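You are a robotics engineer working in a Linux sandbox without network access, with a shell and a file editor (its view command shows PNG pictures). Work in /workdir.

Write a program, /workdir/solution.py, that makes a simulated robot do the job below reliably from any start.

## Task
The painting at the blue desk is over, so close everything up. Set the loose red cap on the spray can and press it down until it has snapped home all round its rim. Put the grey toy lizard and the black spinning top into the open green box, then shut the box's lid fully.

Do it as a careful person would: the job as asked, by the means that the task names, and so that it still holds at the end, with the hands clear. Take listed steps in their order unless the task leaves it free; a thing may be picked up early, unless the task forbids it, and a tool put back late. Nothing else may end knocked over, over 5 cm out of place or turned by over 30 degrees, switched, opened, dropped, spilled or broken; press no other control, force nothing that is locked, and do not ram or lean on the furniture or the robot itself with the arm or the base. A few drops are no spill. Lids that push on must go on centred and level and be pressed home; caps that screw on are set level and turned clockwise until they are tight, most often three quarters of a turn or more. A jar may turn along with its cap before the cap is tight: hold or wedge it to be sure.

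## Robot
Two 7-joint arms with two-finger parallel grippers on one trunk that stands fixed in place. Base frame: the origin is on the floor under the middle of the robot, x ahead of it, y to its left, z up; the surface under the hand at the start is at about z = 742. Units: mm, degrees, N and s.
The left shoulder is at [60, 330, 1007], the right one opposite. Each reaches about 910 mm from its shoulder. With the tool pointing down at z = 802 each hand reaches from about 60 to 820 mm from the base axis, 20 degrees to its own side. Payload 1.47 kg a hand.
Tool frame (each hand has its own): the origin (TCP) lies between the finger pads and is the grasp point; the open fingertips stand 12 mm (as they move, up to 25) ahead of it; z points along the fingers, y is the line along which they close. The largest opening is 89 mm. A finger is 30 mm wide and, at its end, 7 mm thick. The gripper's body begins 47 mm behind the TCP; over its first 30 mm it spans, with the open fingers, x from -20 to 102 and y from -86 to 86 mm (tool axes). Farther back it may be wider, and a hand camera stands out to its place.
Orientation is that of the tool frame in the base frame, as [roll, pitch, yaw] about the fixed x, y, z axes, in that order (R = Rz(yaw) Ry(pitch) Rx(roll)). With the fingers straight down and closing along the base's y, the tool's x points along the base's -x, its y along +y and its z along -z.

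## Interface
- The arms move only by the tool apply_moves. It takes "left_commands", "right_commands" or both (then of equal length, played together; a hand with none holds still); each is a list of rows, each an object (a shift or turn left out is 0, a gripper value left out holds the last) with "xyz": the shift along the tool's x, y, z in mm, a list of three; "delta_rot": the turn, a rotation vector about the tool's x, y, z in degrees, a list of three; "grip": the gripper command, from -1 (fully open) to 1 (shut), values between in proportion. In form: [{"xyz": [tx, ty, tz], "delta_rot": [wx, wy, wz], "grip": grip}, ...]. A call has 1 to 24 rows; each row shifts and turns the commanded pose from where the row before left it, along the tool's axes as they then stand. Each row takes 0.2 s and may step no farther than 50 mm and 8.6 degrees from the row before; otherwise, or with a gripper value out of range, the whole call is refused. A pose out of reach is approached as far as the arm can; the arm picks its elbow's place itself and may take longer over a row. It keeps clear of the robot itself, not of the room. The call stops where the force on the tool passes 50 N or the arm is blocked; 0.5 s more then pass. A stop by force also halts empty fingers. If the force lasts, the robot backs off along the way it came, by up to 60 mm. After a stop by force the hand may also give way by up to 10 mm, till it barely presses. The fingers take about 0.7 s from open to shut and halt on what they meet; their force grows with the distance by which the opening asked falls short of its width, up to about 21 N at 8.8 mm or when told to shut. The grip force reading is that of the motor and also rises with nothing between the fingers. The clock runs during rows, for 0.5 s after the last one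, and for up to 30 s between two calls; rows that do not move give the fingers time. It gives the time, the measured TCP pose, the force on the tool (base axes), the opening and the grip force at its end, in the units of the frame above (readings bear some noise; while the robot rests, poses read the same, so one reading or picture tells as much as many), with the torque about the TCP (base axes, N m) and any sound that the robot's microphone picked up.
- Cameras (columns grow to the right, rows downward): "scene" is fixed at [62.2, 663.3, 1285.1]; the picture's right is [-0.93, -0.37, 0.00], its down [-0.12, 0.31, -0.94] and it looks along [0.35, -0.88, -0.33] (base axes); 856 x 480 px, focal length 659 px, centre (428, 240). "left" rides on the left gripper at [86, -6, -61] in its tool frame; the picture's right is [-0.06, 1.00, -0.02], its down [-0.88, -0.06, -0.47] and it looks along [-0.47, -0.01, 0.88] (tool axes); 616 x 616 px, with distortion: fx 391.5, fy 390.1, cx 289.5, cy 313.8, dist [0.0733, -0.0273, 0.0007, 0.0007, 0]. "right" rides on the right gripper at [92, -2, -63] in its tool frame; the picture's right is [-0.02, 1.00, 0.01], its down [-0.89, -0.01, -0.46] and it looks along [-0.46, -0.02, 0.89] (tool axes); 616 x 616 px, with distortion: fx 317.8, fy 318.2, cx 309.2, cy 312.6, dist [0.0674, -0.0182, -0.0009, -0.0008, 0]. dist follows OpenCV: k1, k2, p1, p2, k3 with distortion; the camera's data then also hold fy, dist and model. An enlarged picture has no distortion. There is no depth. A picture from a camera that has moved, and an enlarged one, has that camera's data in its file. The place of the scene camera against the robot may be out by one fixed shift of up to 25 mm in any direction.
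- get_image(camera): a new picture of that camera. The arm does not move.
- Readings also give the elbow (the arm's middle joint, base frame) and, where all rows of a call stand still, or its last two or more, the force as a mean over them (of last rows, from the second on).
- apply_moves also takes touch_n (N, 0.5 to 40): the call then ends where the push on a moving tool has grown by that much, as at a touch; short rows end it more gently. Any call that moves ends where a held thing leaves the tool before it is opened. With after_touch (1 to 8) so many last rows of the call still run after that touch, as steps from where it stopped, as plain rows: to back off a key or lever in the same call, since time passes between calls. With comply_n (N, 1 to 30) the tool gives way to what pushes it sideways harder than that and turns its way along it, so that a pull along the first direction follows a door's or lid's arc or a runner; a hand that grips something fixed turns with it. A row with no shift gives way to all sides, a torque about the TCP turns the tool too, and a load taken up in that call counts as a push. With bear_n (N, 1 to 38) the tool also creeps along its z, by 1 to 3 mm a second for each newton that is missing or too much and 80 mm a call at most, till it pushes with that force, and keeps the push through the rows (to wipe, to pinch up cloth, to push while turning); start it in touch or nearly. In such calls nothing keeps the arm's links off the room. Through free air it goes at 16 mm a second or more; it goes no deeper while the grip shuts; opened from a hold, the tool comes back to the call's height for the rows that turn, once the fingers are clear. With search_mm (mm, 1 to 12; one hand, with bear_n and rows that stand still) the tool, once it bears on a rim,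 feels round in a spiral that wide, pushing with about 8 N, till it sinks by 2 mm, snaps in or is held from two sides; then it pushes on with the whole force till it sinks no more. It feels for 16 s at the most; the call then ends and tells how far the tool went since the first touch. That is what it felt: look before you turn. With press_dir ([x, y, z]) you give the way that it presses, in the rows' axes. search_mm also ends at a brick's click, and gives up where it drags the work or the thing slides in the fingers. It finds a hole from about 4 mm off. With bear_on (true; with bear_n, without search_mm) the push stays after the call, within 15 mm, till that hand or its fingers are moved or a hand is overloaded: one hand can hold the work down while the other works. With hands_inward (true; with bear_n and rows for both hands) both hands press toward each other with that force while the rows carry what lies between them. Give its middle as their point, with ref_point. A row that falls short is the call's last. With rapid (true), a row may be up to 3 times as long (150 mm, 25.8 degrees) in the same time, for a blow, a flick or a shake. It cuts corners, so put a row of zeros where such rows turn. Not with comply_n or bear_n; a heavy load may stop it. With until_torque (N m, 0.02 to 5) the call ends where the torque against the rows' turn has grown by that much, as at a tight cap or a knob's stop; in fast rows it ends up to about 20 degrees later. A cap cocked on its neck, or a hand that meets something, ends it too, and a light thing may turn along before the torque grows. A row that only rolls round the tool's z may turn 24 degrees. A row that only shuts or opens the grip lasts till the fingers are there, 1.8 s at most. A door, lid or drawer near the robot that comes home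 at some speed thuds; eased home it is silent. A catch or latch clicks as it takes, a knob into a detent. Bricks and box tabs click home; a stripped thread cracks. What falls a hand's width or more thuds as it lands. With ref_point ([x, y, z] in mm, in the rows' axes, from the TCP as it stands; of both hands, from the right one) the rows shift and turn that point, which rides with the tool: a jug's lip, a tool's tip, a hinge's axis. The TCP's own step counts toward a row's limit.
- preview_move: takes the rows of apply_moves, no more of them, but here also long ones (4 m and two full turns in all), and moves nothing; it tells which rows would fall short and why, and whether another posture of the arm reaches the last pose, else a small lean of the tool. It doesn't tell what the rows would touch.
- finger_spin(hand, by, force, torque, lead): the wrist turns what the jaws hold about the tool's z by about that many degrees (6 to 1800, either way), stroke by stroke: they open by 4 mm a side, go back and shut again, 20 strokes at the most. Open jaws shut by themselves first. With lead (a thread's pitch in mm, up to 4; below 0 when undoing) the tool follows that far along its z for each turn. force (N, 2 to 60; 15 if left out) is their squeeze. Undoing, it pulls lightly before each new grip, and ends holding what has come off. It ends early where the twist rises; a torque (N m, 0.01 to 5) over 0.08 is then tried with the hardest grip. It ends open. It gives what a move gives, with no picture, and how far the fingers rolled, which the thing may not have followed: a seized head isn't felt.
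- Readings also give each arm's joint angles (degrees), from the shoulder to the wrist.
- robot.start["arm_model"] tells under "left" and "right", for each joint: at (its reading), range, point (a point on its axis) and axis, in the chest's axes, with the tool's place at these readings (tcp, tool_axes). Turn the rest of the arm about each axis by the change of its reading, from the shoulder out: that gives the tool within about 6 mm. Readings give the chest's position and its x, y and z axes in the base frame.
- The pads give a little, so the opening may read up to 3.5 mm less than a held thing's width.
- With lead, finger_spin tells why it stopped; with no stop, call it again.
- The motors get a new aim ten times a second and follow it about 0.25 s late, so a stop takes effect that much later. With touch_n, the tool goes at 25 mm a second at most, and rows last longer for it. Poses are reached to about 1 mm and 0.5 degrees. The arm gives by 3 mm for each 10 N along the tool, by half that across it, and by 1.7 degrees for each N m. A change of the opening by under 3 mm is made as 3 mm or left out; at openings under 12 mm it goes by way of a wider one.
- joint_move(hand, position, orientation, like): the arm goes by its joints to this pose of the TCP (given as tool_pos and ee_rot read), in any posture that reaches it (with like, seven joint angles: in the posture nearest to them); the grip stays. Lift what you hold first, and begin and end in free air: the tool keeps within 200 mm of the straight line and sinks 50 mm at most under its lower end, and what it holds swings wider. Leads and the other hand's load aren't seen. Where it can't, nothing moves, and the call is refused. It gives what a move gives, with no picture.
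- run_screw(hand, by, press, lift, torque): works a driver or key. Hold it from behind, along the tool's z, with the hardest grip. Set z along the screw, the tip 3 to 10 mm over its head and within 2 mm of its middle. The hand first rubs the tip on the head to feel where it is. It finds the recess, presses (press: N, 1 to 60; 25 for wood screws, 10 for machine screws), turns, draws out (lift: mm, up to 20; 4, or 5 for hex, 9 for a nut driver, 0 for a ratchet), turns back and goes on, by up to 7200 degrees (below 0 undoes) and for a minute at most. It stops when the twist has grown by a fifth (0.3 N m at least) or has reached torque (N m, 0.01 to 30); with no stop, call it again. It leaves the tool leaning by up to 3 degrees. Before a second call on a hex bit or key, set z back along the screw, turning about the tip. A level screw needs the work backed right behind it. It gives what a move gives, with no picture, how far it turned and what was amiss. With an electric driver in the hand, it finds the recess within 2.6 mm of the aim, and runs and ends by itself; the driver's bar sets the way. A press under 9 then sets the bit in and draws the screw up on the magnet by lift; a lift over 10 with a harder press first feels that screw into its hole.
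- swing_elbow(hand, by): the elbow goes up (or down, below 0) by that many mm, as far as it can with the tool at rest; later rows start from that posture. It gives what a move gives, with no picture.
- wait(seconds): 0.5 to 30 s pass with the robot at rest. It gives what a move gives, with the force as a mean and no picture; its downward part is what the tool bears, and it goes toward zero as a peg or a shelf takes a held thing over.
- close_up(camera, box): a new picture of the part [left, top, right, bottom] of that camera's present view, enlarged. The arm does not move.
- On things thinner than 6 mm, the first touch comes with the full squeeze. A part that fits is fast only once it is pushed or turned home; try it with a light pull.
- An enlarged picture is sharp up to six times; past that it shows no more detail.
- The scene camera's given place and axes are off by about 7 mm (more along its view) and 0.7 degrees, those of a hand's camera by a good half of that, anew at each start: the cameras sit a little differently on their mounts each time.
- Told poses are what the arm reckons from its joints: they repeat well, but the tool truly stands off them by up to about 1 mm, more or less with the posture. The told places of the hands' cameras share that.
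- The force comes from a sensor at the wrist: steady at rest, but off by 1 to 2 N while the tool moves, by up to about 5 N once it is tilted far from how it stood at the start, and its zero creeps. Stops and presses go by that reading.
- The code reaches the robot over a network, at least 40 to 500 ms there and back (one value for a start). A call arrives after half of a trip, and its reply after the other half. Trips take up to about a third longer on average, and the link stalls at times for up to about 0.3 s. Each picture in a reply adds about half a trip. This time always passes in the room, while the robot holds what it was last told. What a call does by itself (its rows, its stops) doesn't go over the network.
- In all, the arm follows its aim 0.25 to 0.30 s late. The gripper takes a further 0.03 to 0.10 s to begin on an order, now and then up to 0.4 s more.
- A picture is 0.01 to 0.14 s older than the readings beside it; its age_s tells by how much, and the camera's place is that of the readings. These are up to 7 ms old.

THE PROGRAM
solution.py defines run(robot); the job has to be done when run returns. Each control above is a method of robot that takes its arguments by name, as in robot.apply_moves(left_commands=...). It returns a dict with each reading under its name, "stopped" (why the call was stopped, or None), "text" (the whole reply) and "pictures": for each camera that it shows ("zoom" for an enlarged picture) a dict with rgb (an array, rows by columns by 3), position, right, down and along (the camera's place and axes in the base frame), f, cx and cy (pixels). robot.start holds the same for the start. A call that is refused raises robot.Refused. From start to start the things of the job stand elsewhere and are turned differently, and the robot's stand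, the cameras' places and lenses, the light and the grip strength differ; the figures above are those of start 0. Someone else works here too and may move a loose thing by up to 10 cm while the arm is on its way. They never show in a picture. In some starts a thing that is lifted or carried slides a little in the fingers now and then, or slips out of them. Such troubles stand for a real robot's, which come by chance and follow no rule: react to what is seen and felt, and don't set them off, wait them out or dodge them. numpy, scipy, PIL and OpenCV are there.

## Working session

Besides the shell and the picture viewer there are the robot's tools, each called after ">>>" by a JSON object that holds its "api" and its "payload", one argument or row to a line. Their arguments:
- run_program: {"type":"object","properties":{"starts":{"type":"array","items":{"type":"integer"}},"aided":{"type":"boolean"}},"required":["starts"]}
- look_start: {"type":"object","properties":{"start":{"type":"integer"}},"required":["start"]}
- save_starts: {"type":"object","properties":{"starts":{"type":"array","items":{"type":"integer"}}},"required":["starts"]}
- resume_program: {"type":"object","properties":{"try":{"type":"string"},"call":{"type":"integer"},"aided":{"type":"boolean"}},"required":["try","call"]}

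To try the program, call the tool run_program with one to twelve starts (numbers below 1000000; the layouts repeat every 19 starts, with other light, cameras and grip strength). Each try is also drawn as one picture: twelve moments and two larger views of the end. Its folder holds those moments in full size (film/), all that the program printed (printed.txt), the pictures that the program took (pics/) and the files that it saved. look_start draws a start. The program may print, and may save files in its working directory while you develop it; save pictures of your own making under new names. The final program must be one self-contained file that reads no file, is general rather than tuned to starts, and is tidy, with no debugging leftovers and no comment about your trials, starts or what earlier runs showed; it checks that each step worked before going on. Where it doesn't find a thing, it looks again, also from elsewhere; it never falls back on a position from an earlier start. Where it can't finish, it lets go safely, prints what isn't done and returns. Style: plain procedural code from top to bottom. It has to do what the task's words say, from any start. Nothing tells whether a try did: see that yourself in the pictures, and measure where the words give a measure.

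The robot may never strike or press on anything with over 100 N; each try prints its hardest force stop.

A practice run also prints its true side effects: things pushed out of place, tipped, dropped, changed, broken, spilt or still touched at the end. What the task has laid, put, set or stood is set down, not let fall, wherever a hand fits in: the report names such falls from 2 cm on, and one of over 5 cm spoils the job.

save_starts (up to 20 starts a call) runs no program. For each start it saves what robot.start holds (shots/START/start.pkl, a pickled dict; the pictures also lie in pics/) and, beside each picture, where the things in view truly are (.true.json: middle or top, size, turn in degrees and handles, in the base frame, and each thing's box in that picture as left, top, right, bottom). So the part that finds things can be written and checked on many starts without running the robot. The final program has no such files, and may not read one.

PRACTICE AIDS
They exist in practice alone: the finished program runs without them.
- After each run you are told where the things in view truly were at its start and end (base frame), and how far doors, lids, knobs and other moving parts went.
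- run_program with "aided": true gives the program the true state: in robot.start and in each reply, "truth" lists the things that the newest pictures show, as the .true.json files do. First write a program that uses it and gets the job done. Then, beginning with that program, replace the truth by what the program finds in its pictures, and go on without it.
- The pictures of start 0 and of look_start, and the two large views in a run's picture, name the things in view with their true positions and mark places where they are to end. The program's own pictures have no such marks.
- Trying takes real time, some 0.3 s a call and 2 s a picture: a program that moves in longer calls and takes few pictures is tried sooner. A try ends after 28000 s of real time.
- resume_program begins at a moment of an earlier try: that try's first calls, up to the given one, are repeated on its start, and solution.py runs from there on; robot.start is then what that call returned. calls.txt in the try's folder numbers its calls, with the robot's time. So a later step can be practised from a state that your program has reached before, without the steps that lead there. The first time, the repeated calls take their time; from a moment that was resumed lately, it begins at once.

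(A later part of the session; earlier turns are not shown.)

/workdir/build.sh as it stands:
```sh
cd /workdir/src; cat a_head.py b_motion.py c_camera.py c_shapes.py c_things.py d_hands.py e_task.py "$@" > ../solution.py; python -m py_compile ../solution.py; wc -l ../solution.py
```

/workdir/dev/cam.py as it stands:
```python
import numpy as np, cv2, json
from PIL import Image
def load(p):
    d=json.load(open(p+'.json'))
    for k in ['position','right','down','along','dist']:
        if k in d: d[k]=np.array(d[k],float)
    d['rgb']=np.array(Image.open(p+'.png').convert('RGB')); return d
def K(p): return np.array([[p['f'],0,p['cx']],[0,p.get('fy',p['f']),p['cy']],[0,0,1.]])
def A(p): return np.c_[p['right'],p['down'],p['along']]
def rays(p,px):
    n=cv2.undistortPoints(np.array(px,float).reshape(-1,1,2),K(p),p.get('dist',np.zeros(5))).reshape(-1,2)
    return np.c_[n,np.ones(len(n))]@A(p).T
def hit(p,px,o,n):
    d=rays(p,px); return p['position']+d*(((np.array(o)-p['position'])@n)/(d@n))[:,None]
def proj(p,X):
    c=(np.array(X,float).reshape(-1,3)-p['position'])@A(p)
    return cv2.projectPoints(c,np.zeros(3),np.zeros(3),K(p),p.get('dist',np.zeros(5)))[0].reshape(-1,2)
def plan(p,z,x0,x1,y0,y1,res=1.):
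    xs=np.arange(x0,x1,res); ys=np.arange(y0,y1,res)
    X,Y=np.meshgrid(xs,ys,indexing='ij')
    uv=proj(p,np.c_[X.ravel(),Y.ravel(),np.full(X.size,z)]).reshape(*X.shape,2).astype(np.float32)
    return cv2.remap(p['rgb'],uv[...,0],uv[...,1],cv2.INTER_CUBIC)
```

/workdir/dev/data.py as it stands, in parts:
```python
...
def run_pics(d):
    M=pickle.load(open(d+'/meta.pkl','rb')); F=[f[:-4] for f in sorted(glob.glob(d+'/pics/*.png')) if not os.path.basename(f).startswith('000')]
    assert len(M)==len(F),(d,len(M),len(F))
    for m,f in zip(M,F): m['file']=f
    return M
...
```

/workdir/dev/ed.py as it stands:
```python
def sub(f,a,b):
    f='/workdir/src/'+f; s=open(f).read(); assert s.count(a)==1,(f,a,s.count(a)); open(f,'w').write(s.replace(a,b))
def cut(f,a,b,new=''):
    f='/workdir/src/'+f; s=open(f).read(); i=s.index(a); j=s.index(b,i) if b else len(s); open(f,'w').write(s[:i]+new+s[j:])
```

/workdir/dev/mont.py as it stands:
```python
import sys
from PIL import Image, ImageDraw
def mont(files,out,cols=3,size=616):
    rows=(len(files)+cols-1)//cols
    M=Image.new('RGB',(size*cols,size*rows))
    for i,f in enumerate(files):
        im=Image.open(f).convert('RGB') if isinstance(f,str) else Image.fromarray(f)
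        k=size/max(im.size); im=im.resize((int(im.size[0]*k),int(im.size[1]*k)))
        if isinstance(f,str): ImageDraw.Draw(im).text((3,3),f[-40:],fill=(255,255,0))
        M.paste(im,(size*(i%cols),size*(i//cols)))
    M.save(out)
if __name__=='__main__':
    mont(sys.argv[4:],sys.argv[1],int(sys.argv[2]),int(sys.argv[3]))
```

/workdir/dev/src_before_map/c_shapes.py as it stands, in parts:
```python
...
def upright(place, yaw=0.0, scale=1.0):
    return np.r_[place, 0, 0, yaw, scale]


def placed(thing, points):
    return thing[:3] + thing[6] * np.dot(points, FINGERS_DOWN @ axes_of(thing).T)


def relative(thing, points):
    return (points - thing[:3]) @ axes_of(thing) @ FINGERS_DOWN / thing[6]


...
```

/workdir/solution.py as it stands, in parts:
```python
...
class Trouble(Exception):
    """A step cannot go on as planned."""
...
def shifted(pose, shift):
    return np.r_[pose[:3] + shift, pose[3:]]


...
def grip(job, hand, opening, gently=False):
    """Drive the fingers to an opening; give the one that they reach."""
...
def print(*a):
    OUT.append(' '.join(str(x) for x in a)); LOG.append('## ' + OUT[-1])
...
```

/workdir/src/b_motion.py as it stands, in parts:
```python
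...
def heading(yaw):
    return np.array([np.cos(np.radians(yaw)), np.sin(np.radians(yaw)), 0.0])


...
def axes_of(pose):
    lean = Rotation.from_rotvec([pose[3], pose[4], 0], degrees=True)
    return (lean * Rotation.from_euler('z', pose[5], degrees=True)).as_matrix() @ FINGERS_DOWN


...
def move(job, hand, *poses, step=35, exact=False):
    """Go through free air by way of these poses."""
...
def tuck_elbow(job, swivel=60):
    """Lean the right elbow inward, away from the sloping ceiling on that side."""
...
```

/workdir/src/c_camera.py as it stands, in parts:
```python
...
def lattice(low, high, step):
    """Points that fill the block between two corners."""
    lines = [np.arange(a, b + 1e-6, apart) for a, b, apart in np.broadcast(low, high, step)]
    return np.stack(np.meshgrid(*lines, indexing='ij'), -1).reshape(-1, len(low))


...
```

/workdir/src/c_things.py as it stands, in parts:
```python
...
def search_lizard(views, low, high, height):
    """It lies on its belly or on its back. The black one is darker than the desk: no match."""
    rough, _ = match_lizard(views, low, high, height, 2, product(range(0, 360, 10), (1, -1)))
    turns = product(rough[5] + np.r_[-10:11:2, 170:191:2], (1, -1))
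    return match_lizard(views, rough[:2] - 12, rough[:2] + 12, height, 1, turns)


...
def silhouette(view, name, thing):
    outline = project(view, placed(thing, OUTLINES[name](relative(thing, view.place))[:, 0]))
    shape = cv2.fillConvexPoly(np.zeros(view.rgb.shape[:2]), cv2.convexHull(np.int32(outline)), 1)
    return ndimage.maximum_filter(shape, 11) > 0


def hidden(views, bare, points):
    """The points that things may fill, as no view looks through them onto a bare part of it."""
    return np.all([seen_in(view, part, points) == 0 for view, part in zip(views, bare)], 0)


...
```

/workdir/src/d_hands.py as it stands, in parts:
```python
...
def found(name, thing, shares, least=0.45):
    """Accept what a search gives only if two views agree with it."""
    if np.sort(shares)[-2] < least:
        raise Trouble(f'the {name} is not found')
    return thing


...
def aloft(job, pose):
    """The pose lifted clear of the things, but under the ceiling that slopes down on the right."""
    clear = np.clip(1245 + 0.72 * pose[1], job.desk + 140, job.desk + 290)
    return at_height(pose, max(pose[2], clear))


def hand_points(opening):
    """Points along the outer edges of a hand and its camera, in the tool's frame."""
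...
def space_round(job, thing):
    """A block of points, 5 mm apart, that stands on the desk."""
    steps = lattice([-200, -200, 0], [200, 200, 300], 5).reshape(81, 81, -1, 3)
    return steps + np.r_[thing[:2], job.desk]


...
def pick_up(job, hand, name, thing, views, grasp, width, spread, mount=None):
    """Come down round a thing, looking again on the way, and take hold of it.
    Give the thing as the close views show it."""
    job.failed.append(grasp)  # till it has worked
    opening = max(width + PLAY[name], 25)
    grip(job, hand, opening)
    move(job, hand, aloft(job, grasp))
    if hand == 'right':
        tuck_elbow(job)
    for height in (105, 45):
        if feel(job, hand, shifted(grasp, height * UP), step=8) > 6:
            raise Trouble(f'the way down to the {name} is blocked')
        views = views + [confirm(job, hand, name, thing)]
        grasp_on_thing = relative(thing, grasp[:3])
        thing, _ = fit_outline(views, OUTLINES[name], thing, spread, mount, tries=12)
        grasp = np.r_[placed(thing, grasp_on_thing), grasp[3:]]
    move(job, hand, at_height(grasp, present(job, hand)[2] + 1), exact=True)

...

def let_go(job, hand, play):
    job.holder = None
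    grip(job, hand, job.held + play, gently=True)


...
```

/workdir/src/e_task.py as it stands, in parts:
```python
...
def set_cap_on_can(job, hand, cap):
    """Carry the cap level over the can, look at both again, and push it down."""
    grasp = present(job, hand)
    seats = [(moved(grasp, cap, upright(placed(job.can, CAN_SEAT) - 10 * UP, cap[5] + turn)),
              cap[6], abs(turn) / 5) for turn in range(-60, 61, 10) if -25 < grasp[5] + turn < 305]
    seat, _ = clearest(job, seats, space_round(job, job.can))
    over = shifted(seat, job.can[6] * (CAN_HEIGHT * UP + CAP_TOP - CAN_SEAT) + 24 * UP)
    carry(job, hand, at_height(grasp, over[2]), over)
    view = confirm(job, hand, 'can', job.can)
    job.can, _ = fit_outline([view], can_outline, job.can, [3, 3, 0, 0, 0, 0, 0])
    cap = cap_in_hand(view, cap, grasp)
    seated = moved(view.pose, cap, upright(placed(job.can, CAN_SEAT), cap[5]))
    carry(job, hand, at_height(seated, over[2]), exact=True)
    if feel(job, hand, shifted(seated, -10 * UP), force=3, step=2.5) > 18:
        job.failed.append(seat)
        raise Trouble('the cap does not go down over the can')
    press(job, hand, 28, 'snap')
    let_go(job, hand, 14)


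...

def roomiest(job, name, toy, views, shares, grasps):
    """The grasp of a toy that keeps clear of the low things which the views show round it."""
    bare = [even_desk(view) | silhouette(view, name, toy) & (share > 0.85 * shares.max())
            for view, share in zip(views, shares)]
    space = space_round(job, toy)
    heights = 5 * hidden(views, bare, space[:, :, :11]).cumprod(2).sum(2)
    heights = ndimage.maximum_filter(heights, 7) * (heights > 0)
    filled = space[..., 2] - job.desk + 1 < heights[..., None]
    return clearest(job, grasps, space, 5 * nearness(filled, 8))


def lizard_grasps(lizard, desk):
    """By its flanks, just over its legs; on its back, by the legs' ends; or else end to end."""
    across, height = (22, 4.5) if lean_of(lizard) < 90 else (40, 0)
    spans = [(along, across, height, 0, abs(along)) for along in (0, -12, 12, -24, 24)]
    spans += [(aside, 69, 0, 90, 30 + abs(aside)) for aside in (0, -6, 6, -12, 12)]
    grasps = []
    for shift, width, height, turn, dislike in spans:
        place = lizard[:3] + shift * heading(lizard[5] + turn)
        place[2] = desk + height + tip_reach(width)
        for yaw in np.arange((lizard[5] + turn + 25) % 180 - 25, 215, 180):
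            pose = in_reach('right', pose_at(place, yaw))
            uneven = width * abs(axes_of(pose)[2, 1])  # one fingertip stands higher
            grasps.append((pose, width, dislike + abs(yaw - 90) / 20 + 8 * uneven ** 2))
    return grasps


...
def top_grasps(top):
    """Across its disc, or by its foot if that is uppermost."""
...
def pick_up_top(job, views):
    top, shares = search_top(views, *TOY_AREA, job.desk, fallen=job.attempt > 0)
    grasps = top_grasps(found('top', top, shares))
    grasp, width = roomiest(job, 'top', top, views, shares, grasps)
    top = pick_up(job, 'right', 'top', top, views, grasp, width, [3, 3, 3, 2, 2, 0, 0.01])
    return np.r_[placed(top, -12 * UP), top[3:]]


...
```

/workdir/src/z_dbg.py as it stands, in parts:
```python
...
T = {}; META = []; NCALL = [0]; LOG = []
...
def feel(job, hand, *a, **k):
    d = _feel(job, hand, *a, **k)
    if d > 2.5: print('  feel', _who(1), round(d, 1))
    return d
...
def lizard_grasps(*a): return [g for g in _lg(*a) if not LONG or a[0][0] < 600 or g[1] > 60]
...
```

```bash
cd /workdir/dev && export OMP_NUM_THREADS=1 && rm -rf src_030 && cp -r ../src src_030 && python - <<'EOF'
from ed import *
sub('e_task.py','''        job.failed.append(seat)
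        raise Trouble('the cap does not go down over the can')
''','''        raise Trouble('the cap does not go down over the can')
    job.failed.pop()
''')
sub('e_task.py','''    over = shifted(seat,''','''    job.failed.append(seat)  # till it has worked
    over = shifted(seat,''')
sub('d_hands.py','''def let_go(job, hand, play):
    job.holder = None
    grip(job, hand, job.held + play, gently=True)''','''def let_go(job, hand, wider):
    job.holder = None
    grip(job, hand, job.held + wider, gently=True)''')
sub('e_task.py',"top_grasps(found('top', top, shares))","top_grasps(found('top', top, shares, 0.53))")
EOF
bash ../build.sh; cd ..; python -m pyflakes solution.py 2>&1 | head; awk 'length>100{print FILENAME": "FNR": "length": "$0}' solution.py; python - <<'EOF'
import ast,re
s=open('/workdir/solution.py').read(); t=ast.parse(s)
names=[n.name for n in t.body if isinstance(n,(ast.FunctionDef,ast.ClassDef))]+[x.id for n in t.body if isinstance(n,ast.Assign) for x in ast.walk(n.targets[0]) if isinstance(x,ast.Name)]
used={x.id for x in ast.walk(t) if isinstance(x,ast.Name) and isinstance(x.ctx,ast.Load)}
print('unused',[n for n in names if n not in used])
for f in t.body:
    if isinstance(f,ast.FunctionDef):
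        st={x.id for x in ast.walk(f) if isinstance(x,ast.Name) and isinstance(x.ctx,ast.Store)}|{a.arg for a in f.args.args}
        ld={x.id for x in ast.walk(f) if isinstance(x,ast.Name) and isinstance(x.ctx,ast.Load)}
        if st-ld-{'_'} or st&set(names): print(f.name,'unused',st-ld-{'_'},'shadows',st&set(names))
EOF
```

```text
1147 ../solution.py
python3.13: No module named pyflakes
solution.py: 349: 101:     return np.array([[radius * heading(a + side) + height * UP for side in (-1, 1)] for a in angles])
solution.py: 435: 102:         [centre + ring(radius, 0, range(0, 360, 24))[..., :2] @ sideways for *centre, radius in BEADS]
solution.py: 446: 103:         dashes += [ring(0.49, height, facing + np.linspace(-half, half, 8)) for height in (0.05, 1.98)]
solution.py: 447: 101:         dashes += [dashed(0.2 * UP, 2 * UP, 12) + 0.49 * heading(facing + s * half) for s in (-1, 1)]
solution.py: 456: 103:                     for front, back, side, low in ((-56.2, 51.2, 78.7, 65), (-53.6, 48.7, 75.1, 66.6)))
solution.py: 487: 102:     cap, shares = seek_outline(views, cap_outline, guesses, lattice([-15, -15, -18], [15, 15, 18], 3),
solution.py: 526: 101:     return seek_outline(views, top_outline, guesses, shifts, [4, 4, 3, 6 * fallen, 6 * fallen, 0, 0])
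solution.py: 557: 101:             alike, mean, square = (cv2.matchTemplate(image, weights, cv2.TM_CCORR) for image, weights
solution.py: 600: 102:     """Where a picture shows the desk, as a wide area without edges: a lamp tints the things there."""
solution.py: 687: 102:          (21, 52, -52), (32, 50, -140), (36, 36, -250), (56, 18, -130), (56, 18, -90), (21, 18, -49)],
solution.py: 872: 101:     """Turn a fallen cap upright: offer it top first to the right hand, which takes it to the can."""
solution.py: 955: 101:     poses = [pose_at([380, -170, 1055], yaw) for yaw in ((149, 106, 63, 20) if all_round else (50,))]
solution.py: 1036: 104:         for ahead, left, height, pitch in ((-28, -170, hang + 114, 22), (-28, 7 * side, hang + 114, 22),
unused ['run', 'BLUE']
```

```bash
cd /workdir/dev && export OMP_NUM_THREADS=1 && cat > t_feas.py <<'EOF'
exec(open('data.py').read())
def sd(t,P,desk,size=None,h=None):
    x,y,z=relative(upright(np.r_[t['centre'][:2],desk],t['yaw']),P).T; s=size or t['size']
    return np.maximum.reduce([abs(x)-s[0]/2,abs(y)-s[1]/2,z-(h or t['foot_top_z'][1]-desk)])
def room(T,P,desk):
    p=T['relief picture']; x,y,z=relative(upright(np.r_[p['centre'][:2],desk],p['yaw']),P).T; y=y*np.sign(heading(p['yaw']+90)[0])
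    pic=np.maximum.reduce([abs(x)-p['size'][0]/2,abs(y)-p['size'][1]/2,(z-np.clip(12+(y+22)*3,12,92))*.5])
    return np.array([sd(T['black tray'],P,desk,h=51),sd(T['black'],P,desk,(69,22),11),sd(T['black'],P,desk,(50,40),4),sd(T['nozzle tray'],P,desk),sd(T['spinning top'],P,desk),pic]).min(1)
rng=np.random.default_rng(0); R=[]
for d in sorted(glob.glob('../runs/02[789]*')+glob.glob('../runs/030*')):
    M=run_pics(d); m=[m for m in M if m['tag']=='pick_up:lizard'][0]; T=m['truth']; desk=T['grey']['foot_top_z'][0]
    if any(k not in T for k in('black tray','nozzle tray','relief picture')): continue
    for k in range(150):
        s=rng.uniform(25,100)*heading(rng.uniform(0,360)); L=upright(T['grey']['centre']+s,T['grey']['yaw']+180)
        if room(T,placed(L,lattice([-34,-20,-3],[34,20,-3],4)),desk).min()<1: continue
        G=lizard_grasps(L,desk); c=np.array([room(T,p[:3]+hand_points(w+10)@axes_of(p).T,desk) for p,w,_ in G]); u=np.array([g[2] for g in G])
        ok=u<120; best=np.where(ok,c.min(1),-99).argmax(); low=np.argmin(u+12*np.maximum(8-c[:,:5].min(1),0)+12*np.array([max(8-sd(T['relief picture'],p[:3]+hand_points(w+10)@axes_of(p).T,desk,h=55).min(),0) for p,w,_ in G]))
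        R.append((*s[:2],c[best].min(),c[best].argmin(),G[best][1],c[low].min(),c[low].argmin(),G[low][1]))
R=np.array(R); print(T['relief picture'],T['nozzle tray']['size'],len(R),[(R[:,2]<m).mean().round(3) for m in(0,2,4)],[(R[:,5]<m).mean().round(3) for m in(0,2,4)],(R[:,7]>60).mean()); print(np.bincount(np.int32(R[R[:,5]<1,6])))
print(np.int32(R[R[:,2]<1][:12]))
EOF
python t_feas.py
```

```text
{'name': 'relief picture', 'centre': [789.0, -476.0, 791.0], 'size': [146.0, 68.0, 94.0], 'yaw': -112.0, 'tilt': 0, 'foot_top_z': [744.0, 838.0]} [100.0, 36.0, 28.0] 498 [np.float64(0.058), np.float64(0.114), np.float64(0.169)] [np.float64(0.285), np.float64(0.335), np.float64(0.369)] 0.26305220883534136
[  2   0   0   1   0 150]
[[54 76 -2  5 22 -2  5 22]
 [94 18 -5  5 69  1  5 22]
 [60 48 -1  5 22 -2  5 22]
 [89 38  0  5 22  0  5 22]
 [83 54  0  5 22  0  5 22]
 [74 43 -2  5 22 -2  5 22]
 [57 40  0  5 22 -2  5 22]
 [71  8 -1  5 22 -2  5 22]
 [60 11 -1  5 22 -2  5 22]
 [43  8 -1  5 69 -2  5 22]
 [56 11 -1  5 22 -2  5 22]
 [39 12 -1  3 69 -2  5 22]]
```

```bash
cd /workdir/dev && export OMP_NUM_THREADS=1 && python - <<'EOF'
from ed import *
cut('e_task.py','def roomiest','def lizard_grasps','''def roomiest(job, name, toy, views, shares, grasps):
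    """The grasp of a toy that keeps clear of the low things round it and the tall ones beyond."""
    bare = [even_desk(view) | silhouette(view, name, toy) & (share > 0.85 * shares.max())
            for view, share in zip(views, shares)]
    space = space_round(job, toy)
    standing = hidden(views, bare, space).cumprod(2)
    heights = 5 * ndimage.maximum_filter(standing.sum(2), 7) * standing[..., 0]
    low = space[..., 2] - job.desk < np.minimum(heights[..., None], 55) - 1
    tall = standing * (space[..., 0] > toy[0])
    return clearest(job, grasps, space, 5 * nearness(low, 8), nearness(tall, 0))


''')
sub('d_hands.py','''    move(job, hand, aloft(job, grasp))
    if hand == 'right':
        tuck_elbow(job)
''','''    move(job, hand, aloft(job, shifted(grasp, [-35, 0, 0])))
    if hand == 'right':
        tuck_elbow(job)
    feel(job, hand, aloft(job, grasp), step=8)
''')
EOF
cat > t_feas2.py <<'EOF'
exec(open('t_feas.py').read().split('rng=')[0])
rng=np.random.default_rng(0); R=[]; _sil,_even=silhouette,even_desk
def clearest(job,G,space,*D):
    out=[]
    for p,w,dis in G:
        cells=(p[:3]+hand_points(w+12)@axes_of(p).T-space[0,0,0]).T/5
        out.append([ndimage.map_coordinates(d,cells,order=1) for d in D])
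    return np.array(out)
_near=nearness
def nearness(f,m): return _near(f,20)
for d in sorted(glob.glob('../runs/02[789]*')+glob.glob('../runs/030*')):
    M=run_pics(d); i=[i for i,m in enumerate(M) if m['tag']=='pick_up:lizard'][0]; m=M[i]; T=m['truth']; desk=T['grey']['foot_top_z'][0]
    if any(k not in T for k in('black tray','nozzle tray','relief picture')): continue
    V=[view(x,m['mount']) for x in M[i-10:i-7]+M[i-6:i]]; L0,sh=search_lizard(V,m['thing'][:2]-10,m['thing'][:2]+10,m['desk']+4)
    for v in V: v.e=_even(v); v.s=_sil(v,'lizard',L0)
    even_desk=lambda v:v.e; silhouette=lambda v,*a:v.s
    job=SimpleNamespace(can=m['can'],box=m['box'],desk=desk,failed=[]); n=0
    while n<16:
        s=rng.uniform(25,100)*heading(rng.uniform(0,360))*(n>0); L=upright(T['grey']['centre']+s,T['grey']['yaw']+180)
        if n and room(T,placed(L,lattice([-34,-20,-3],[34,20,-3],4)),desk).min()<1: continue
        G=lizard_grasps(L,desk); c=np.array([room(T,p[:3]+hand_points(w+10)@axes_of(p).T,desk) for p,w,_ in G])
        R.append((n,c,np.array([g[1:] for g in G]),roomiest(job,'lizard',L,V,sh,G))); n+=1
pickle.dump(R,open('feas.pkl','wb'))
EOF
cat > t_feas3.py <<'EOF'
import pickle,numpy as np,itertools
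R=pickle.load(open('feas.pkl','rb')); O=[]
for w1,m1,w2,m2 in itertools.product((3,5,8),(6,8,11),(0,.3,.6,1,2),(-15,-8,0,8)):
    S=[]
    for n,c,g,D in R:
        i=np.argmin(g[:,1]+w1*np.linalg.norm(np.maximum(D[:,0]/5-20+m1,0),axis=1)+w2*np.linalg.norm(np.maximum(D[:,1]-20+m2,0),axis=1)); S.append((n,c[i,:5].min(),c[i,5],g[i,0]>60))
    S=np.array(S); a,b=S[S[:,0]==0],S[S[:,0]>0]
    O.append(((b[:,1]<1).mean()+2*(b[:,2]<0).mean()+.1*a[:,3].mean(),w1,m1,w2,m2,a[:,1].min(),a[:,2].min(),a[:,3].mean(),(b[:,1]<1).mean(),(b[:,2]<0).mean(),b[:,3].mean()))
O.sort(); np.set_printoptions(precision=2,suppress=True,linewidth=200); print(np.array(O[:8]+[o for o in O if o[1:5] in((5,8,0,0),(5,8,1,0))]))
EOF
timeout 570 python t_feas2.py && python t_feas3.py
```

```text
[[ 0.42  5.   11.    2.    8.    2.95 -0.4   0.2   0.01  0.2   0.52]
 [ 0.44  5.    8.    2.    8.    2.95 -0.4   0.27  0.03  0.2   0.53]
 [ 0.45  8.   11.    2.    8.    2.95 -0.4   0.2   0.01  0.21  0.5 ]
 [ 0.45  3.   11.    2.    8.    2.95 -0.4   0.2   0.04  0.2   0.53]
 [ 0.45  8.    8.    2.    8.    2.95 -0.4   0.27  0.03  0.2   0.51]
 [ 0.46  5.    6.    2.    8.    2.95 -0.4   0.27  0.05  0.19  0.52]
 [ 0.47  3.   11.    2.    0.    2.95 -0.4   0.13  0.02  0.22  0.49]
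 [ 0.47  8.    6.    2.    8.    2.95 -0.4   0.27  0.05  0.2   0.52]
 [ 0.54  5.    8.    1.    0.    5.34 -4.83  0.07  0.02  0.26  0.38]
 [ 0.65  5.    8.    0.    0.    2.34 -4.83  0.    0.02  0.32  0.21]]
```

```bash
cd /workdir && cat build.sh && ls src dev && wc -l src/* && cat src/a_head.py src/b_motion.py
```

```text
cd /workdir/src; cat a_head.py b_motion.py c_camera.py c_shapes.py c_things.py d_hands.py e_task.py "$@" > ../solution.py; python -m py_compile ../solution.py; wc -l ../solution.py
dev:
base.py
cam.py
capsets.py
clear.pkl
conf.py
cover.py
data.py
drops.py
e1.py
ed.py
feas.pkl
inhand.py
kin.py
lay.py
lg.py
mont.py
mounts.pkl
mounts_joint.pkl
mounts_sift.pkl
o1.txt
old_hands.py
old_things.py
opt_box.py
opt_box2.py
opt_box3.py
opt_box4.py
opt_box5.py
pv.py
room.py
seg.py
show.py
sift_camera.py
simarm.py
sm.py
src_030
src_before_flow
src_before_handover
src_before_map
t1.py
t2.py
t_block.py
t_box0.py
t_box1.py
t_cal.py
t_cal2.py
t_cal3.py
t_cap.py
t_cap0.py
t_cap23.py
t_clear.py
t_clear2.py
t_clear3.py
t_edge.py
t_feas.py
t_feas2.py
t_feas3.py
t_find.py
t_fing.py
t_fing2.py
t_free.py
t_hid.py
t_hollow.py
t_in.py
t_joint.py
t_lbox.py
t_liz.py
t_liz2.py
t_m3.py
t_m4.py
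t_mask.py
t_mount.py
t_near.py
t_near2.py
t_null.py
t_plan.py
t_prof.py
t_ref.py
t_rel.py
t_room.py
t_shove.py
t_top0.py
t_toymap.py
t_toys.py

src:
a_head.py
b_motion.py
c_camera.py
c_shapes.py
c_things.py
c_truth.py
d_hands.py
d_task0.py
e_task.py
z_dbg.py
z_test.py
   32 src/a_head.py
  179 src/b_motion.py
  119 src/c_camera.py
   73 src/c_shapes.py
  229 src/c_things.py
    7 src/c_truth.py
  160 src/d_hands.py
  165 src/d_task0.py
  357 src/e_task.py
   99 src/z_dbg.py
   24 src/z_test.py
 1444 total
"""Cap the spray can, put the grey lizard and the spinning top into the green box, and shut it.

The left hand does the cap, the right hand the toys and the box's lid. Things are found by
fitting simple models to pictures of the hand cameras. Units: mm, degrees, N; base frame.
"""
from itertools import product
from types import SimpleNamespace

import cv2
import numpy as np
from scipy import ndimage
from scipy.spatial import cKDTree
from scipy.spatial.transform import Rotation

UP = np.array([0.0, 0.0, 1.0])
FINGERS_DOWN = np.diag([-1.0, 1.0, -1.0])
FULL_OPENING = 88.7
SHOULDER = {'left': np.array([60.0, 330.0, 1007.0]), 'right': np.array([60.0, -330.0, 1007.0])}
ARM_LENGTH, WRIST_TO_TCP = 718, 247
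RED, GREEN, BLUE = range(3)
MIDDLE_YAW = 145.0  # a hand's yaw with its wrist in the middle of its one turn of travel
ROUGH_DESK = 742.0  # only seeds the first search, which measures the desk's height
CAN_AREA = (200, -200), (620, 400)  # the part of the desk that the left hand reaches
TOY_AREA = (190, -720), (880, 40)  # the part that the right hand reaches
PLAY = {'cap': 12, 'lizard': 10, 'top': 12}  # by how much the fingers open wider than the thing
TOPPLED = 60  # a cap that leans more than this is turned upright with both hands
ATTEMPTS = 10


class Trouble(Exception):
    """A step cannot go on as planned."""


# ---------------------------------------------------------------- moving the hands
# A pose is [x, y, z, lean_x, lean_y, yaw]: fingers down, turned by yaw, then leant over by a
# level rotation vector. At yaw 0 the hand's camera is on the robot's side and looks ahead.

def heading(yaw):
    return np.array([np.cos(np.radians(yaw)), np.sin(np.radians(yaw)), 0.0])


def bearing(way):
    return np.degrees(np.arctan2(way[1], way[0]))


def unit(vectors):
    return vectors / (np.linalg.norm(vectors, axis=-1, keepdims=True) + 1e-12)


def pose_at(place, yaw, pitch=0.0, roll=0.0, turn=0.0):
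    """The fingers lean ahead by pitch and to the left by roll, and are turned on by turn."""
    lean = roll * heading(yaw) + pitch * heading(yaw - 90)
    return np.r_[place, lean[:2], yaw + turn]


def shifted(pose, shift):
    return np.r_[pose[:3] + shift, pose[3:]]


def at_height(pose, z):
    return np.r_[pose[:2], z, pose[3:]]


def axes_of(pose):
    lean = Rotation.from_rotvec([pose[3], pose[4], 0], degrees=True)
    return (lean * Rotation.from_euler('z', pose[5], degrees=True)).as_matrix() @ FINGERS_DOWN


def pose_of(place, axes, near_yaw):
    hinge = np.cross(-UP, axes[:, 2])
    sine = np.linalg.norm(hinge) + 1e-12
    lean = hinge / sine * np.arctan2(sine, -axes[2, 2])
    yaw = bearing(-Rotation.from_rotvec(-lean).apply(axes[:, 0]))
    return np.r_[place, np.degrees(lean[:2]), (yaw - near_yaw + 180) % 360 + near_yaw - 180]


def lean_of(pose):
    return np.hypot(pose[3], pose[4])


def moved(rider, start, end):
    """Where a pose or a thing ends up that rides along with a move from start to end."""
    turn = axes_of(end) @ axes_of(start).T
    place = end[:3] + turn @ (rider[:3] - start[:3])
    return np.r_[pose_of(place, turn @ axes_of(rider), rider[5]), rider[6:]]


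def present(job, hand):
    """The hand's measured pose."""
    axes = Rotation.from_euler('xyz', job.read[hand + '_ee_rot'], degrees=True).as_matrix()
    wound = job.read[hand + '_joint angles'][6] * (1 if hand == 'left' else -1)
    return pose_of(job.read[hand + '_tool_pos'], axes, MIDDLE_YAW + wound)


def note(job, reply):
    """Keep a reply's readings and sounds; give why the call stopped, if it did."""
    job.read.update(reply)
    job.heard += str(reply.get('heard') or '')
    if 'left the tool' in (reply['stopped'] or ''):
        job.holder = None
        raise Trouble('what was held has slipped from the fingers')
    return reply['stopped']


def play(job, hand, rows, **options):
    for first in range(0, len(rows), 24):
        stopped = note(job, job.robot.apply_moves(**{hand + '_commands': rows[first:first + 24]},
                                                  **options))
        if stopped:
            return stopped
    return None


def rows_along(poses, step):
    rows = []
    for start, end in zip(poses, poses[1:]):
        way = end - start
        count = int(max(np.linalg.norm(way[:3]) / step, np.linalg.norm(way[3:]) / 8)) + 1
        line = np.linspace(start, end, count + 1)
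        for here, there in zip(line, line[1:]):
            back = axes_of(here).T
            turn = Rotation.from_matrix(back @ axes_of(there)).as_rotvec(degrees=True)
            rows.append({'xyz': (back @ (there - here)[:3]).tolist(), 'delta_rot': turn.tolist()})
    return rows


def is_at(job, hand, pose, within):
    miss = present(job, hand) - pose
    return np.linalg.norm(miss[:3]) < within and np.linalg.norm(miss[3:]) < within / 2


def in_reach(hand, pose):
    """The pose, with the fingers leaning outward if the wrist cannot get that far."""
    arm = pose[:3] - WRIST_TO_TCP * axes_of(pose)[:, 2] - SHOULDER[hand]
    lean = np.degrees(max(np.linalg.norm(arm) - ARM_LENGTH, 0) / WRIST_TO_TCP)
    return pose + np.r_[0, 0, 0, lean * heading(bearing(arm) - 90)]


def move(job, hand, *poses, step=35, exact=False):
    """Go through free air by way of these poses."""
    poses = [in_reach(hand, pose) for pose in poses]
    stopped = play(job, hand, rows_along([present(job, hand), *poses], step))
    for _ in range(2):
        if not stopped and not is_at(job, hand, poses[-1], 0.8 if exact else 5):
            stopped = play(job, hand, rows_along([present(job, hand), poses[-1]], step))
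    if stopped or not is_at(job, hand, poses[-1], 8):
        raise Trouble(stopped or f'the {hand} hand cannot reach {np.round(poses[-1][:3])}')


def feel(job, hand, *poses, force=4, step=4):
    """Go slowly till something is touched; give the distance left to the last pose."""
    poses = [in_reach(hand, pose) for pose in poses]
    play(job, hand, rows_along([present(job, hand), *poses], step), touch_n=force)
    return np.linalg.norm((poses[-1] - present(job, hand))[:3])


def press(job, hand, force, sound):
    """From a touch, push straight down till the sound is heard or the force is met; ease off."""
    start, sent = present(job, hand), np.zeros(3)
    back = axes_of(start).T
    rest = job.read[hand + '_wrist_force'][2]
    heard = job.heard.count(sound)
    for _ in range(30):
        was_heard = job.heard.count(sound) > heard
        shift = np.r_[(start - present(job, hand))[:2], -2.0]
        if play(job, hand, [{'xyz': (back @ shift).tolist()}, {}, {}]):
            return
        sent += shift
        push = job.read[hand + '_wrist_force'][2] - min(rest, 2)
        if was_heard or push > force or start[2] - present(job, hand)[2] > 14:
            break
    slack = (present(job, hand) - start)[:3] - sent
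    slack = unit(slack) * min(np.linalg.norm(slack), abs(push))  # the arm gives under 1 mm a newton
    play(job, hand, [{'xyz': (back @ slack / 6).tolist()}] * 6)


def grip(job, hand, opening, gently=False):
    """Drive the fingers to an opening; give the one that they reach."""
    now = job.read[hand + '_grip_width']
    count = int(abs(opening - now) / 3.2) if gently else 1
    widths = np.linspace(now, opening, max(count, 1) + 1)[1:]
    play(job, hand, [{'grip': float(np.clip(1 - 2 * w / FULL_OPENING, -1, 1))} for w in widths])
    return job.read[hand + '_grip_width']


def tip_reach(opening):
    """How far the fingertips stand ahead of the TCP: the fingers swing on 55 mm links."""
    return np.sqrt(55 ** 2 - (opening / 2 - 8.9) ** 2) - 30


def tuck_elbow(job, swivel=60):
    """Lean the right elbow inward, away from the sloping ceiling on that side."""
    pose = present(job, 'right')
    line = pose[:3] - WRIST_TO_TCP * axes_of(pose)[:, 2] - SHOULDER['right']
    inward = np.cross(UP, line) / np.linalg.norm(line[:2])
    upward = np.cross(line, inward) / np.linalg.norm(line)
    elbow = job.read['right_elbow'] - SHOULDER['right']
    radius = np.hypot(elbow @ inward, elbow @ upward)
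    rise = (radius * np.cos(np.radians(swivel)) - elbow @ upward) * upward[2]
    if elbow @ inward > 15 and abs(rise) > 25:
        note(job, job.robot.swing_elbow(hand='right', by=float(rise)))


def unwind(job, hand):
    """Turn a wrist that is wound to the wrong end of its travel nearly once round."""
    if present(job, hand)[5] > 220:
        for _ in range(2):
            play(job, hand, [{'delta_rot': [0, 0, 10]}] * 15)
            if hand == 'right':
                tuck_elbow(job)
```

```bash
cd /workdir && cat src/c_camera.py src/c_shapes.py
```

```text
# ---------------------------------------------------------------- the hand cameras

def view_of(picture, pose, mount):
    """A picture, taken with the hand at pose, with its camera's data and its edges."""
    lens = np.array([[picture['f'], 0, picture['cx']],
                     [0, picture.get('fy', picture['f']), picture['cy']], [0, 0, 1]], float)
    rgb = np.ascontiguousarray(picture['rgb'], np.uint8)
    view = SimpleNamespace(
        rgb=rgb, edges=edges_of(rgb), pose=pose, lens=lens,
        dist=np.array(picture.get('dist', np.zeros(5)), float),
        told_place=np.array(picture['position'], float),
        told_axes=np.column_stack([picture[name] for name in ('right', 'down', 'along')]))
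    return remount(view, mount)


def remount(view, mount):
    """Correct a camera's told data by a shift in its own axes and a turn about the TCP."""
    turn = cv2.Rodrigues(view.told_axes @ np.radians(mount[3:]))[0]
    tcp = view.pose[:3]
    view.place = tcp + turn @ (view.told_place + view.told_axes @ mount[:3] - tcp)
    view.axes = turn @ view.told_axes
    return view


def project(view, points):
    """The pixels (column, row) at which points are seen."""
    local = (points - view.place) @ view.axes
    depth = np.maximum(local[..., 2], 1.0)
    x, y = local[..., 0] / depth, local[..., 1] / depth
    k1, k2, p1, p2, k3 = view.dist
    rr = np.minimum(x * x + y * y, 2.5)
    bulge = 1 + rr * (k1 + rr * (k2 + rr * k3)) + np.clip(2 * (p1 * y + p2 * x), -0.1, 0.1)
    return np.stack([view.lens[0, 0] * (x * bulge + p2 * rr) + view.lens[0, 2],
                     view.lens[1, 1] * (y * bulge + p1 * rr) + view.lens[1, 2]], -1)


def fit(misses, guess, spread, coarse, tries=1):
    """The values that bring most misses under a pixel, beginning with those under coarse.
    spread tells how far each value is likely to lie from the guess."""
    ways = np.diag(spread)[np.nonzero(spread)]
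    shifts = np.random.default_rng(0).normal(0, 0.6, (tries, len(ways)))
    shifts[0] = 0
    for shift, scale in product(shifts, np.r_[np.geomspace(coarse, 1, 9), 1, 1, 1]):
        values = guess + shift @ ways
        now = misses(values) / scale
        slopes = np.array([misses(values + way / 1e4) / scale - now for way in ways]) * 1e4
        slopes[:, np.any(np.abs(slopes) > 300 / scale, axis=0)] = 0  # lost their edge
        pull = slopes * 4 / (1 + now ** 2) ** 2
        shift -= np.linalg.solve(pull @ slopes.T + np.eye(len(ways)), pull @ now + shift)
    return max(guess + shifts @ ways, key=lambda values: np.exp(-misses(values) ** 2).sum())


def edges_of(rgb):
    """A search tree of the picture's edge points, by place and direction."""
    shade = cv2.GaussianBlur(np.sqrt(np.float32(rgb) + 25), (0, 0), 1.1)
    slope = cv2.Sobel(shade, -1, 1, 0) + 1j * cv2.Sobel(shade, -1, 0, 1)
    slope = np.sqrt((slope ** 2).sum(2))
    steep, across = np.abs(slope), np.exp(1j * np.angle(slope))
    grid, step = np.indices(steep.shape), np.array([across.imag, across.real])
    before, after, far_before, far_after = (
        ndimage.map_coordinates(steep, grid + s * step, order=1, cval=99) for s in (-1, 1, -3, 3))
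    crest = (steep > before) & (steep > after)
    crest &= steep - np.minimum(far_before, far_after) > 2.5 * np.percentile(steep, 25)
    chains = ndimage.label(crest, np.ones((3, 3)))[0]
    crest &= np.bincount(chains.ravel())[chains] > 10
    rows, columns = grid + step * (after - before) / (4 * steep - 2 * (after + before) + 1e-9)
    return cKDTree(edge_keys(columns + 1j * rows, across)[crest])


def edge_keys(pixel, across):
    return np.stack([pixel.real, pixel.imag, 5 * (across ** 2).real, 5 * (across ** 2).imag], -1)


def gaps(view, dashes):
    """Pixels from each dash (a pair of points) to the nearest edge that runs like it."""
    ends = project(view, dashes) @ [1, 1j]
    middle, across = ends.mean(-1), 1j * np.exp(1j * np.angle(ends[..., 1] - ends[..., 0]))
    far, which = view.edges.query(edge_keys(middle, across), distance_upper_bound=6)
    nearest = view.edges.data[which % view.edges.n, :2] @ [1, 1j]
    return np.where(far < 6, ((nearest - middle) / across).real, 99)


def dashed(start, end, count):
    line = np.linspace(start, end, count + 1)
    return np.stack([line[:-1], line[1:]], 1)


def likeness(view, dashes, blur):
    """The share of an outline's dashes that lie on edges, give or take blur pixels."""
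    return np.exp(-(gaps(view, dashes) / blur) ** 2).mean(-1)


def lattice(low, high, step):
    """Points that fill the block between two corners."""
    lines = [np.arange(a, b + 1e-6, apart) for a, b, apart in np.broadcast(low, high, step)]
    return np.stack(np.meshgrid(*lines, indexing='ij'), -1).reshape(-1, len(low))


def find_mount(views):
    """Where a camera truly sits, from where it sees the pads of its wide open fingers."""
    y = FULL_OPENING / 2
    pad = np.r_[dashed((-15, y, 8), (-15, y, -22), 6), dashed((14.3, y, 8), (14.3, y, -22), 6),
                dashed((-11, y, 12), (11, y, 12), 6), dashed((-11, y, -25.2), (11, y, -25.2), 4),
                dashed((15, y + 7.2, 10), (15, y + 7.2, 3), 3)]
    pads = [(v, v.pose[:3] + np.r_[pad, pad * [1, -1, 1]] @ axes_of(v.pose).T) for v in views]

    def misses(mount):
        return np.concatenate([gaps(remount(view, mount), dashes) for view, dashes in pads])

    shifts = lattice([-14, -14, -18], [14, 14, 18], 1) * [1, 1, 1.5]
    score = sum(likeness(view, dashes - (shifts @ view.told_axes.T)[:, None, None], 3)
                for view, dashes in pads[::2])
    mounts = [fit(misses, np.r_[shift, 0, 0, 0], [3, 3, 3, 0.2, 0.2, 0.2], 3)
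              for shift in shifts[np.argsort(-score)[:8]]]
    mount = max(mounts, key=lambda m: np.mean(np.abs(misses(m)) < 1))
    if np.mean(np.abs(misses(mount)) < 1) < 0.3:
        raise Trouble('a hand camera does not show its fingers')
    return mount


# ---------------------------------------------------------------- fitting shapes to pictures
# A thing is [x, y, z, lean_x, lean_y, yaw, scale]: how a model of it stands in the room.

def upright(place, yaw=0.0, scale=1.0):
    return np.r_[place, 0, 0, yaw, scale]


def placed(thing, points):
    return thing[:3] + thing[6] * np.dot(points, FINGERS_DOWN @ axes_of(thing).T)


def relative(thing, points):
    return (points - thing[:3]) @ axes_of(thing) @ FINGERS_DOWN / thing[6]


def ring(radius, height, angles=range(0, 360, 20)):
    return np.array([[radius * heading(a + side) + height * UP for side in (-1, 1)] for a in angles])


def fit_outline(views, outline, guess, spread, mount=None, tries=4):
    """Fit a thing to the views' edges; give it and the share of it that each view shows.
    outline(eye) gives the model's dashes as seen from there. Given the camera's mount,
    the turn of that is put right along with the thing."""
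    dashes = [outline(relative(guess, view.place)) for view in views]

    def misses(values):
        if mount is not None:
            mount[3:] = values[7:]
            for view in views:
                remount(view, mount)
        return [gaps(view, placed(values[:7], shown)) for view, shown in zip(views, dashes)]

    if mount is not None:
        guess, spread = np.r_[guess, mount[3:]], np.r_[spread, 0.3, 0.3, 0.2]
    values = fit(lambda v: np.concatenate(misses(v)), guess, spread, 4, tries)
    return values[:7], np.array([np.mean(np.abs(miss) < 1.5) for miss in misses(values)])


def seek_outline(views, outline, guesses, shifts, spread, mount=None):
    """Try each guess at each shift, fit the likeliest, and give the best fit."""
    score = np.array([sum(likeness(view, shifts[:, None, None] + placed(
        guess, outline(relative(guess, view.place))[::2]), 3) for view in views)
        for guess in guesses])
    fits = []
    for _ in range(5):
        guess, shift = np.unravel_index(score.argmax(), score.shape)
        fits.append(fit_outline(views, outline, shifted(guesses[guess], shifts[shift]), spread,
                                tries=1))
        score[guess, np.linalg.norm(shifts - shifts[shift], axis=1) < 7] = 0
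    best, _ = max(fits, key=lambda found: found[1].sum())
    return fit_outline(views, outline, best, spread, mount, 8)


def seen_in(view, image, points):
    """What an image of the view holds at these points; zero beyond its borders."""
    pixels = np.moveaxis(project(view, points)[..., ::-1], -1, 0)
    return ndimage.map_coordinates(np.float32(image), pixels, order=0)


def coloured(view, channel):
    """Where red or green clearly outweighs the other two colours."""
    rgb = cv2.GaussianBlur(np.float32(view.rgb), (0, 0), 1)
    return 0.83 * rgb[..., channel] - 12 > np.delete(rgb, channel, 2).max(2)


def most_coloured(views, channel, places, body):
    """The one of these places round which the points of body show the colour most."""
    score = sum(seen_in(view, coloured(view, channel), places[:, None] + body).mean(1)
                for view in views)
    near = np.linalg.norm(places - places[score.argmax()], axis=1) < 40
    return places[near & (score >= 0.95 * score.max())].mean(0)
```

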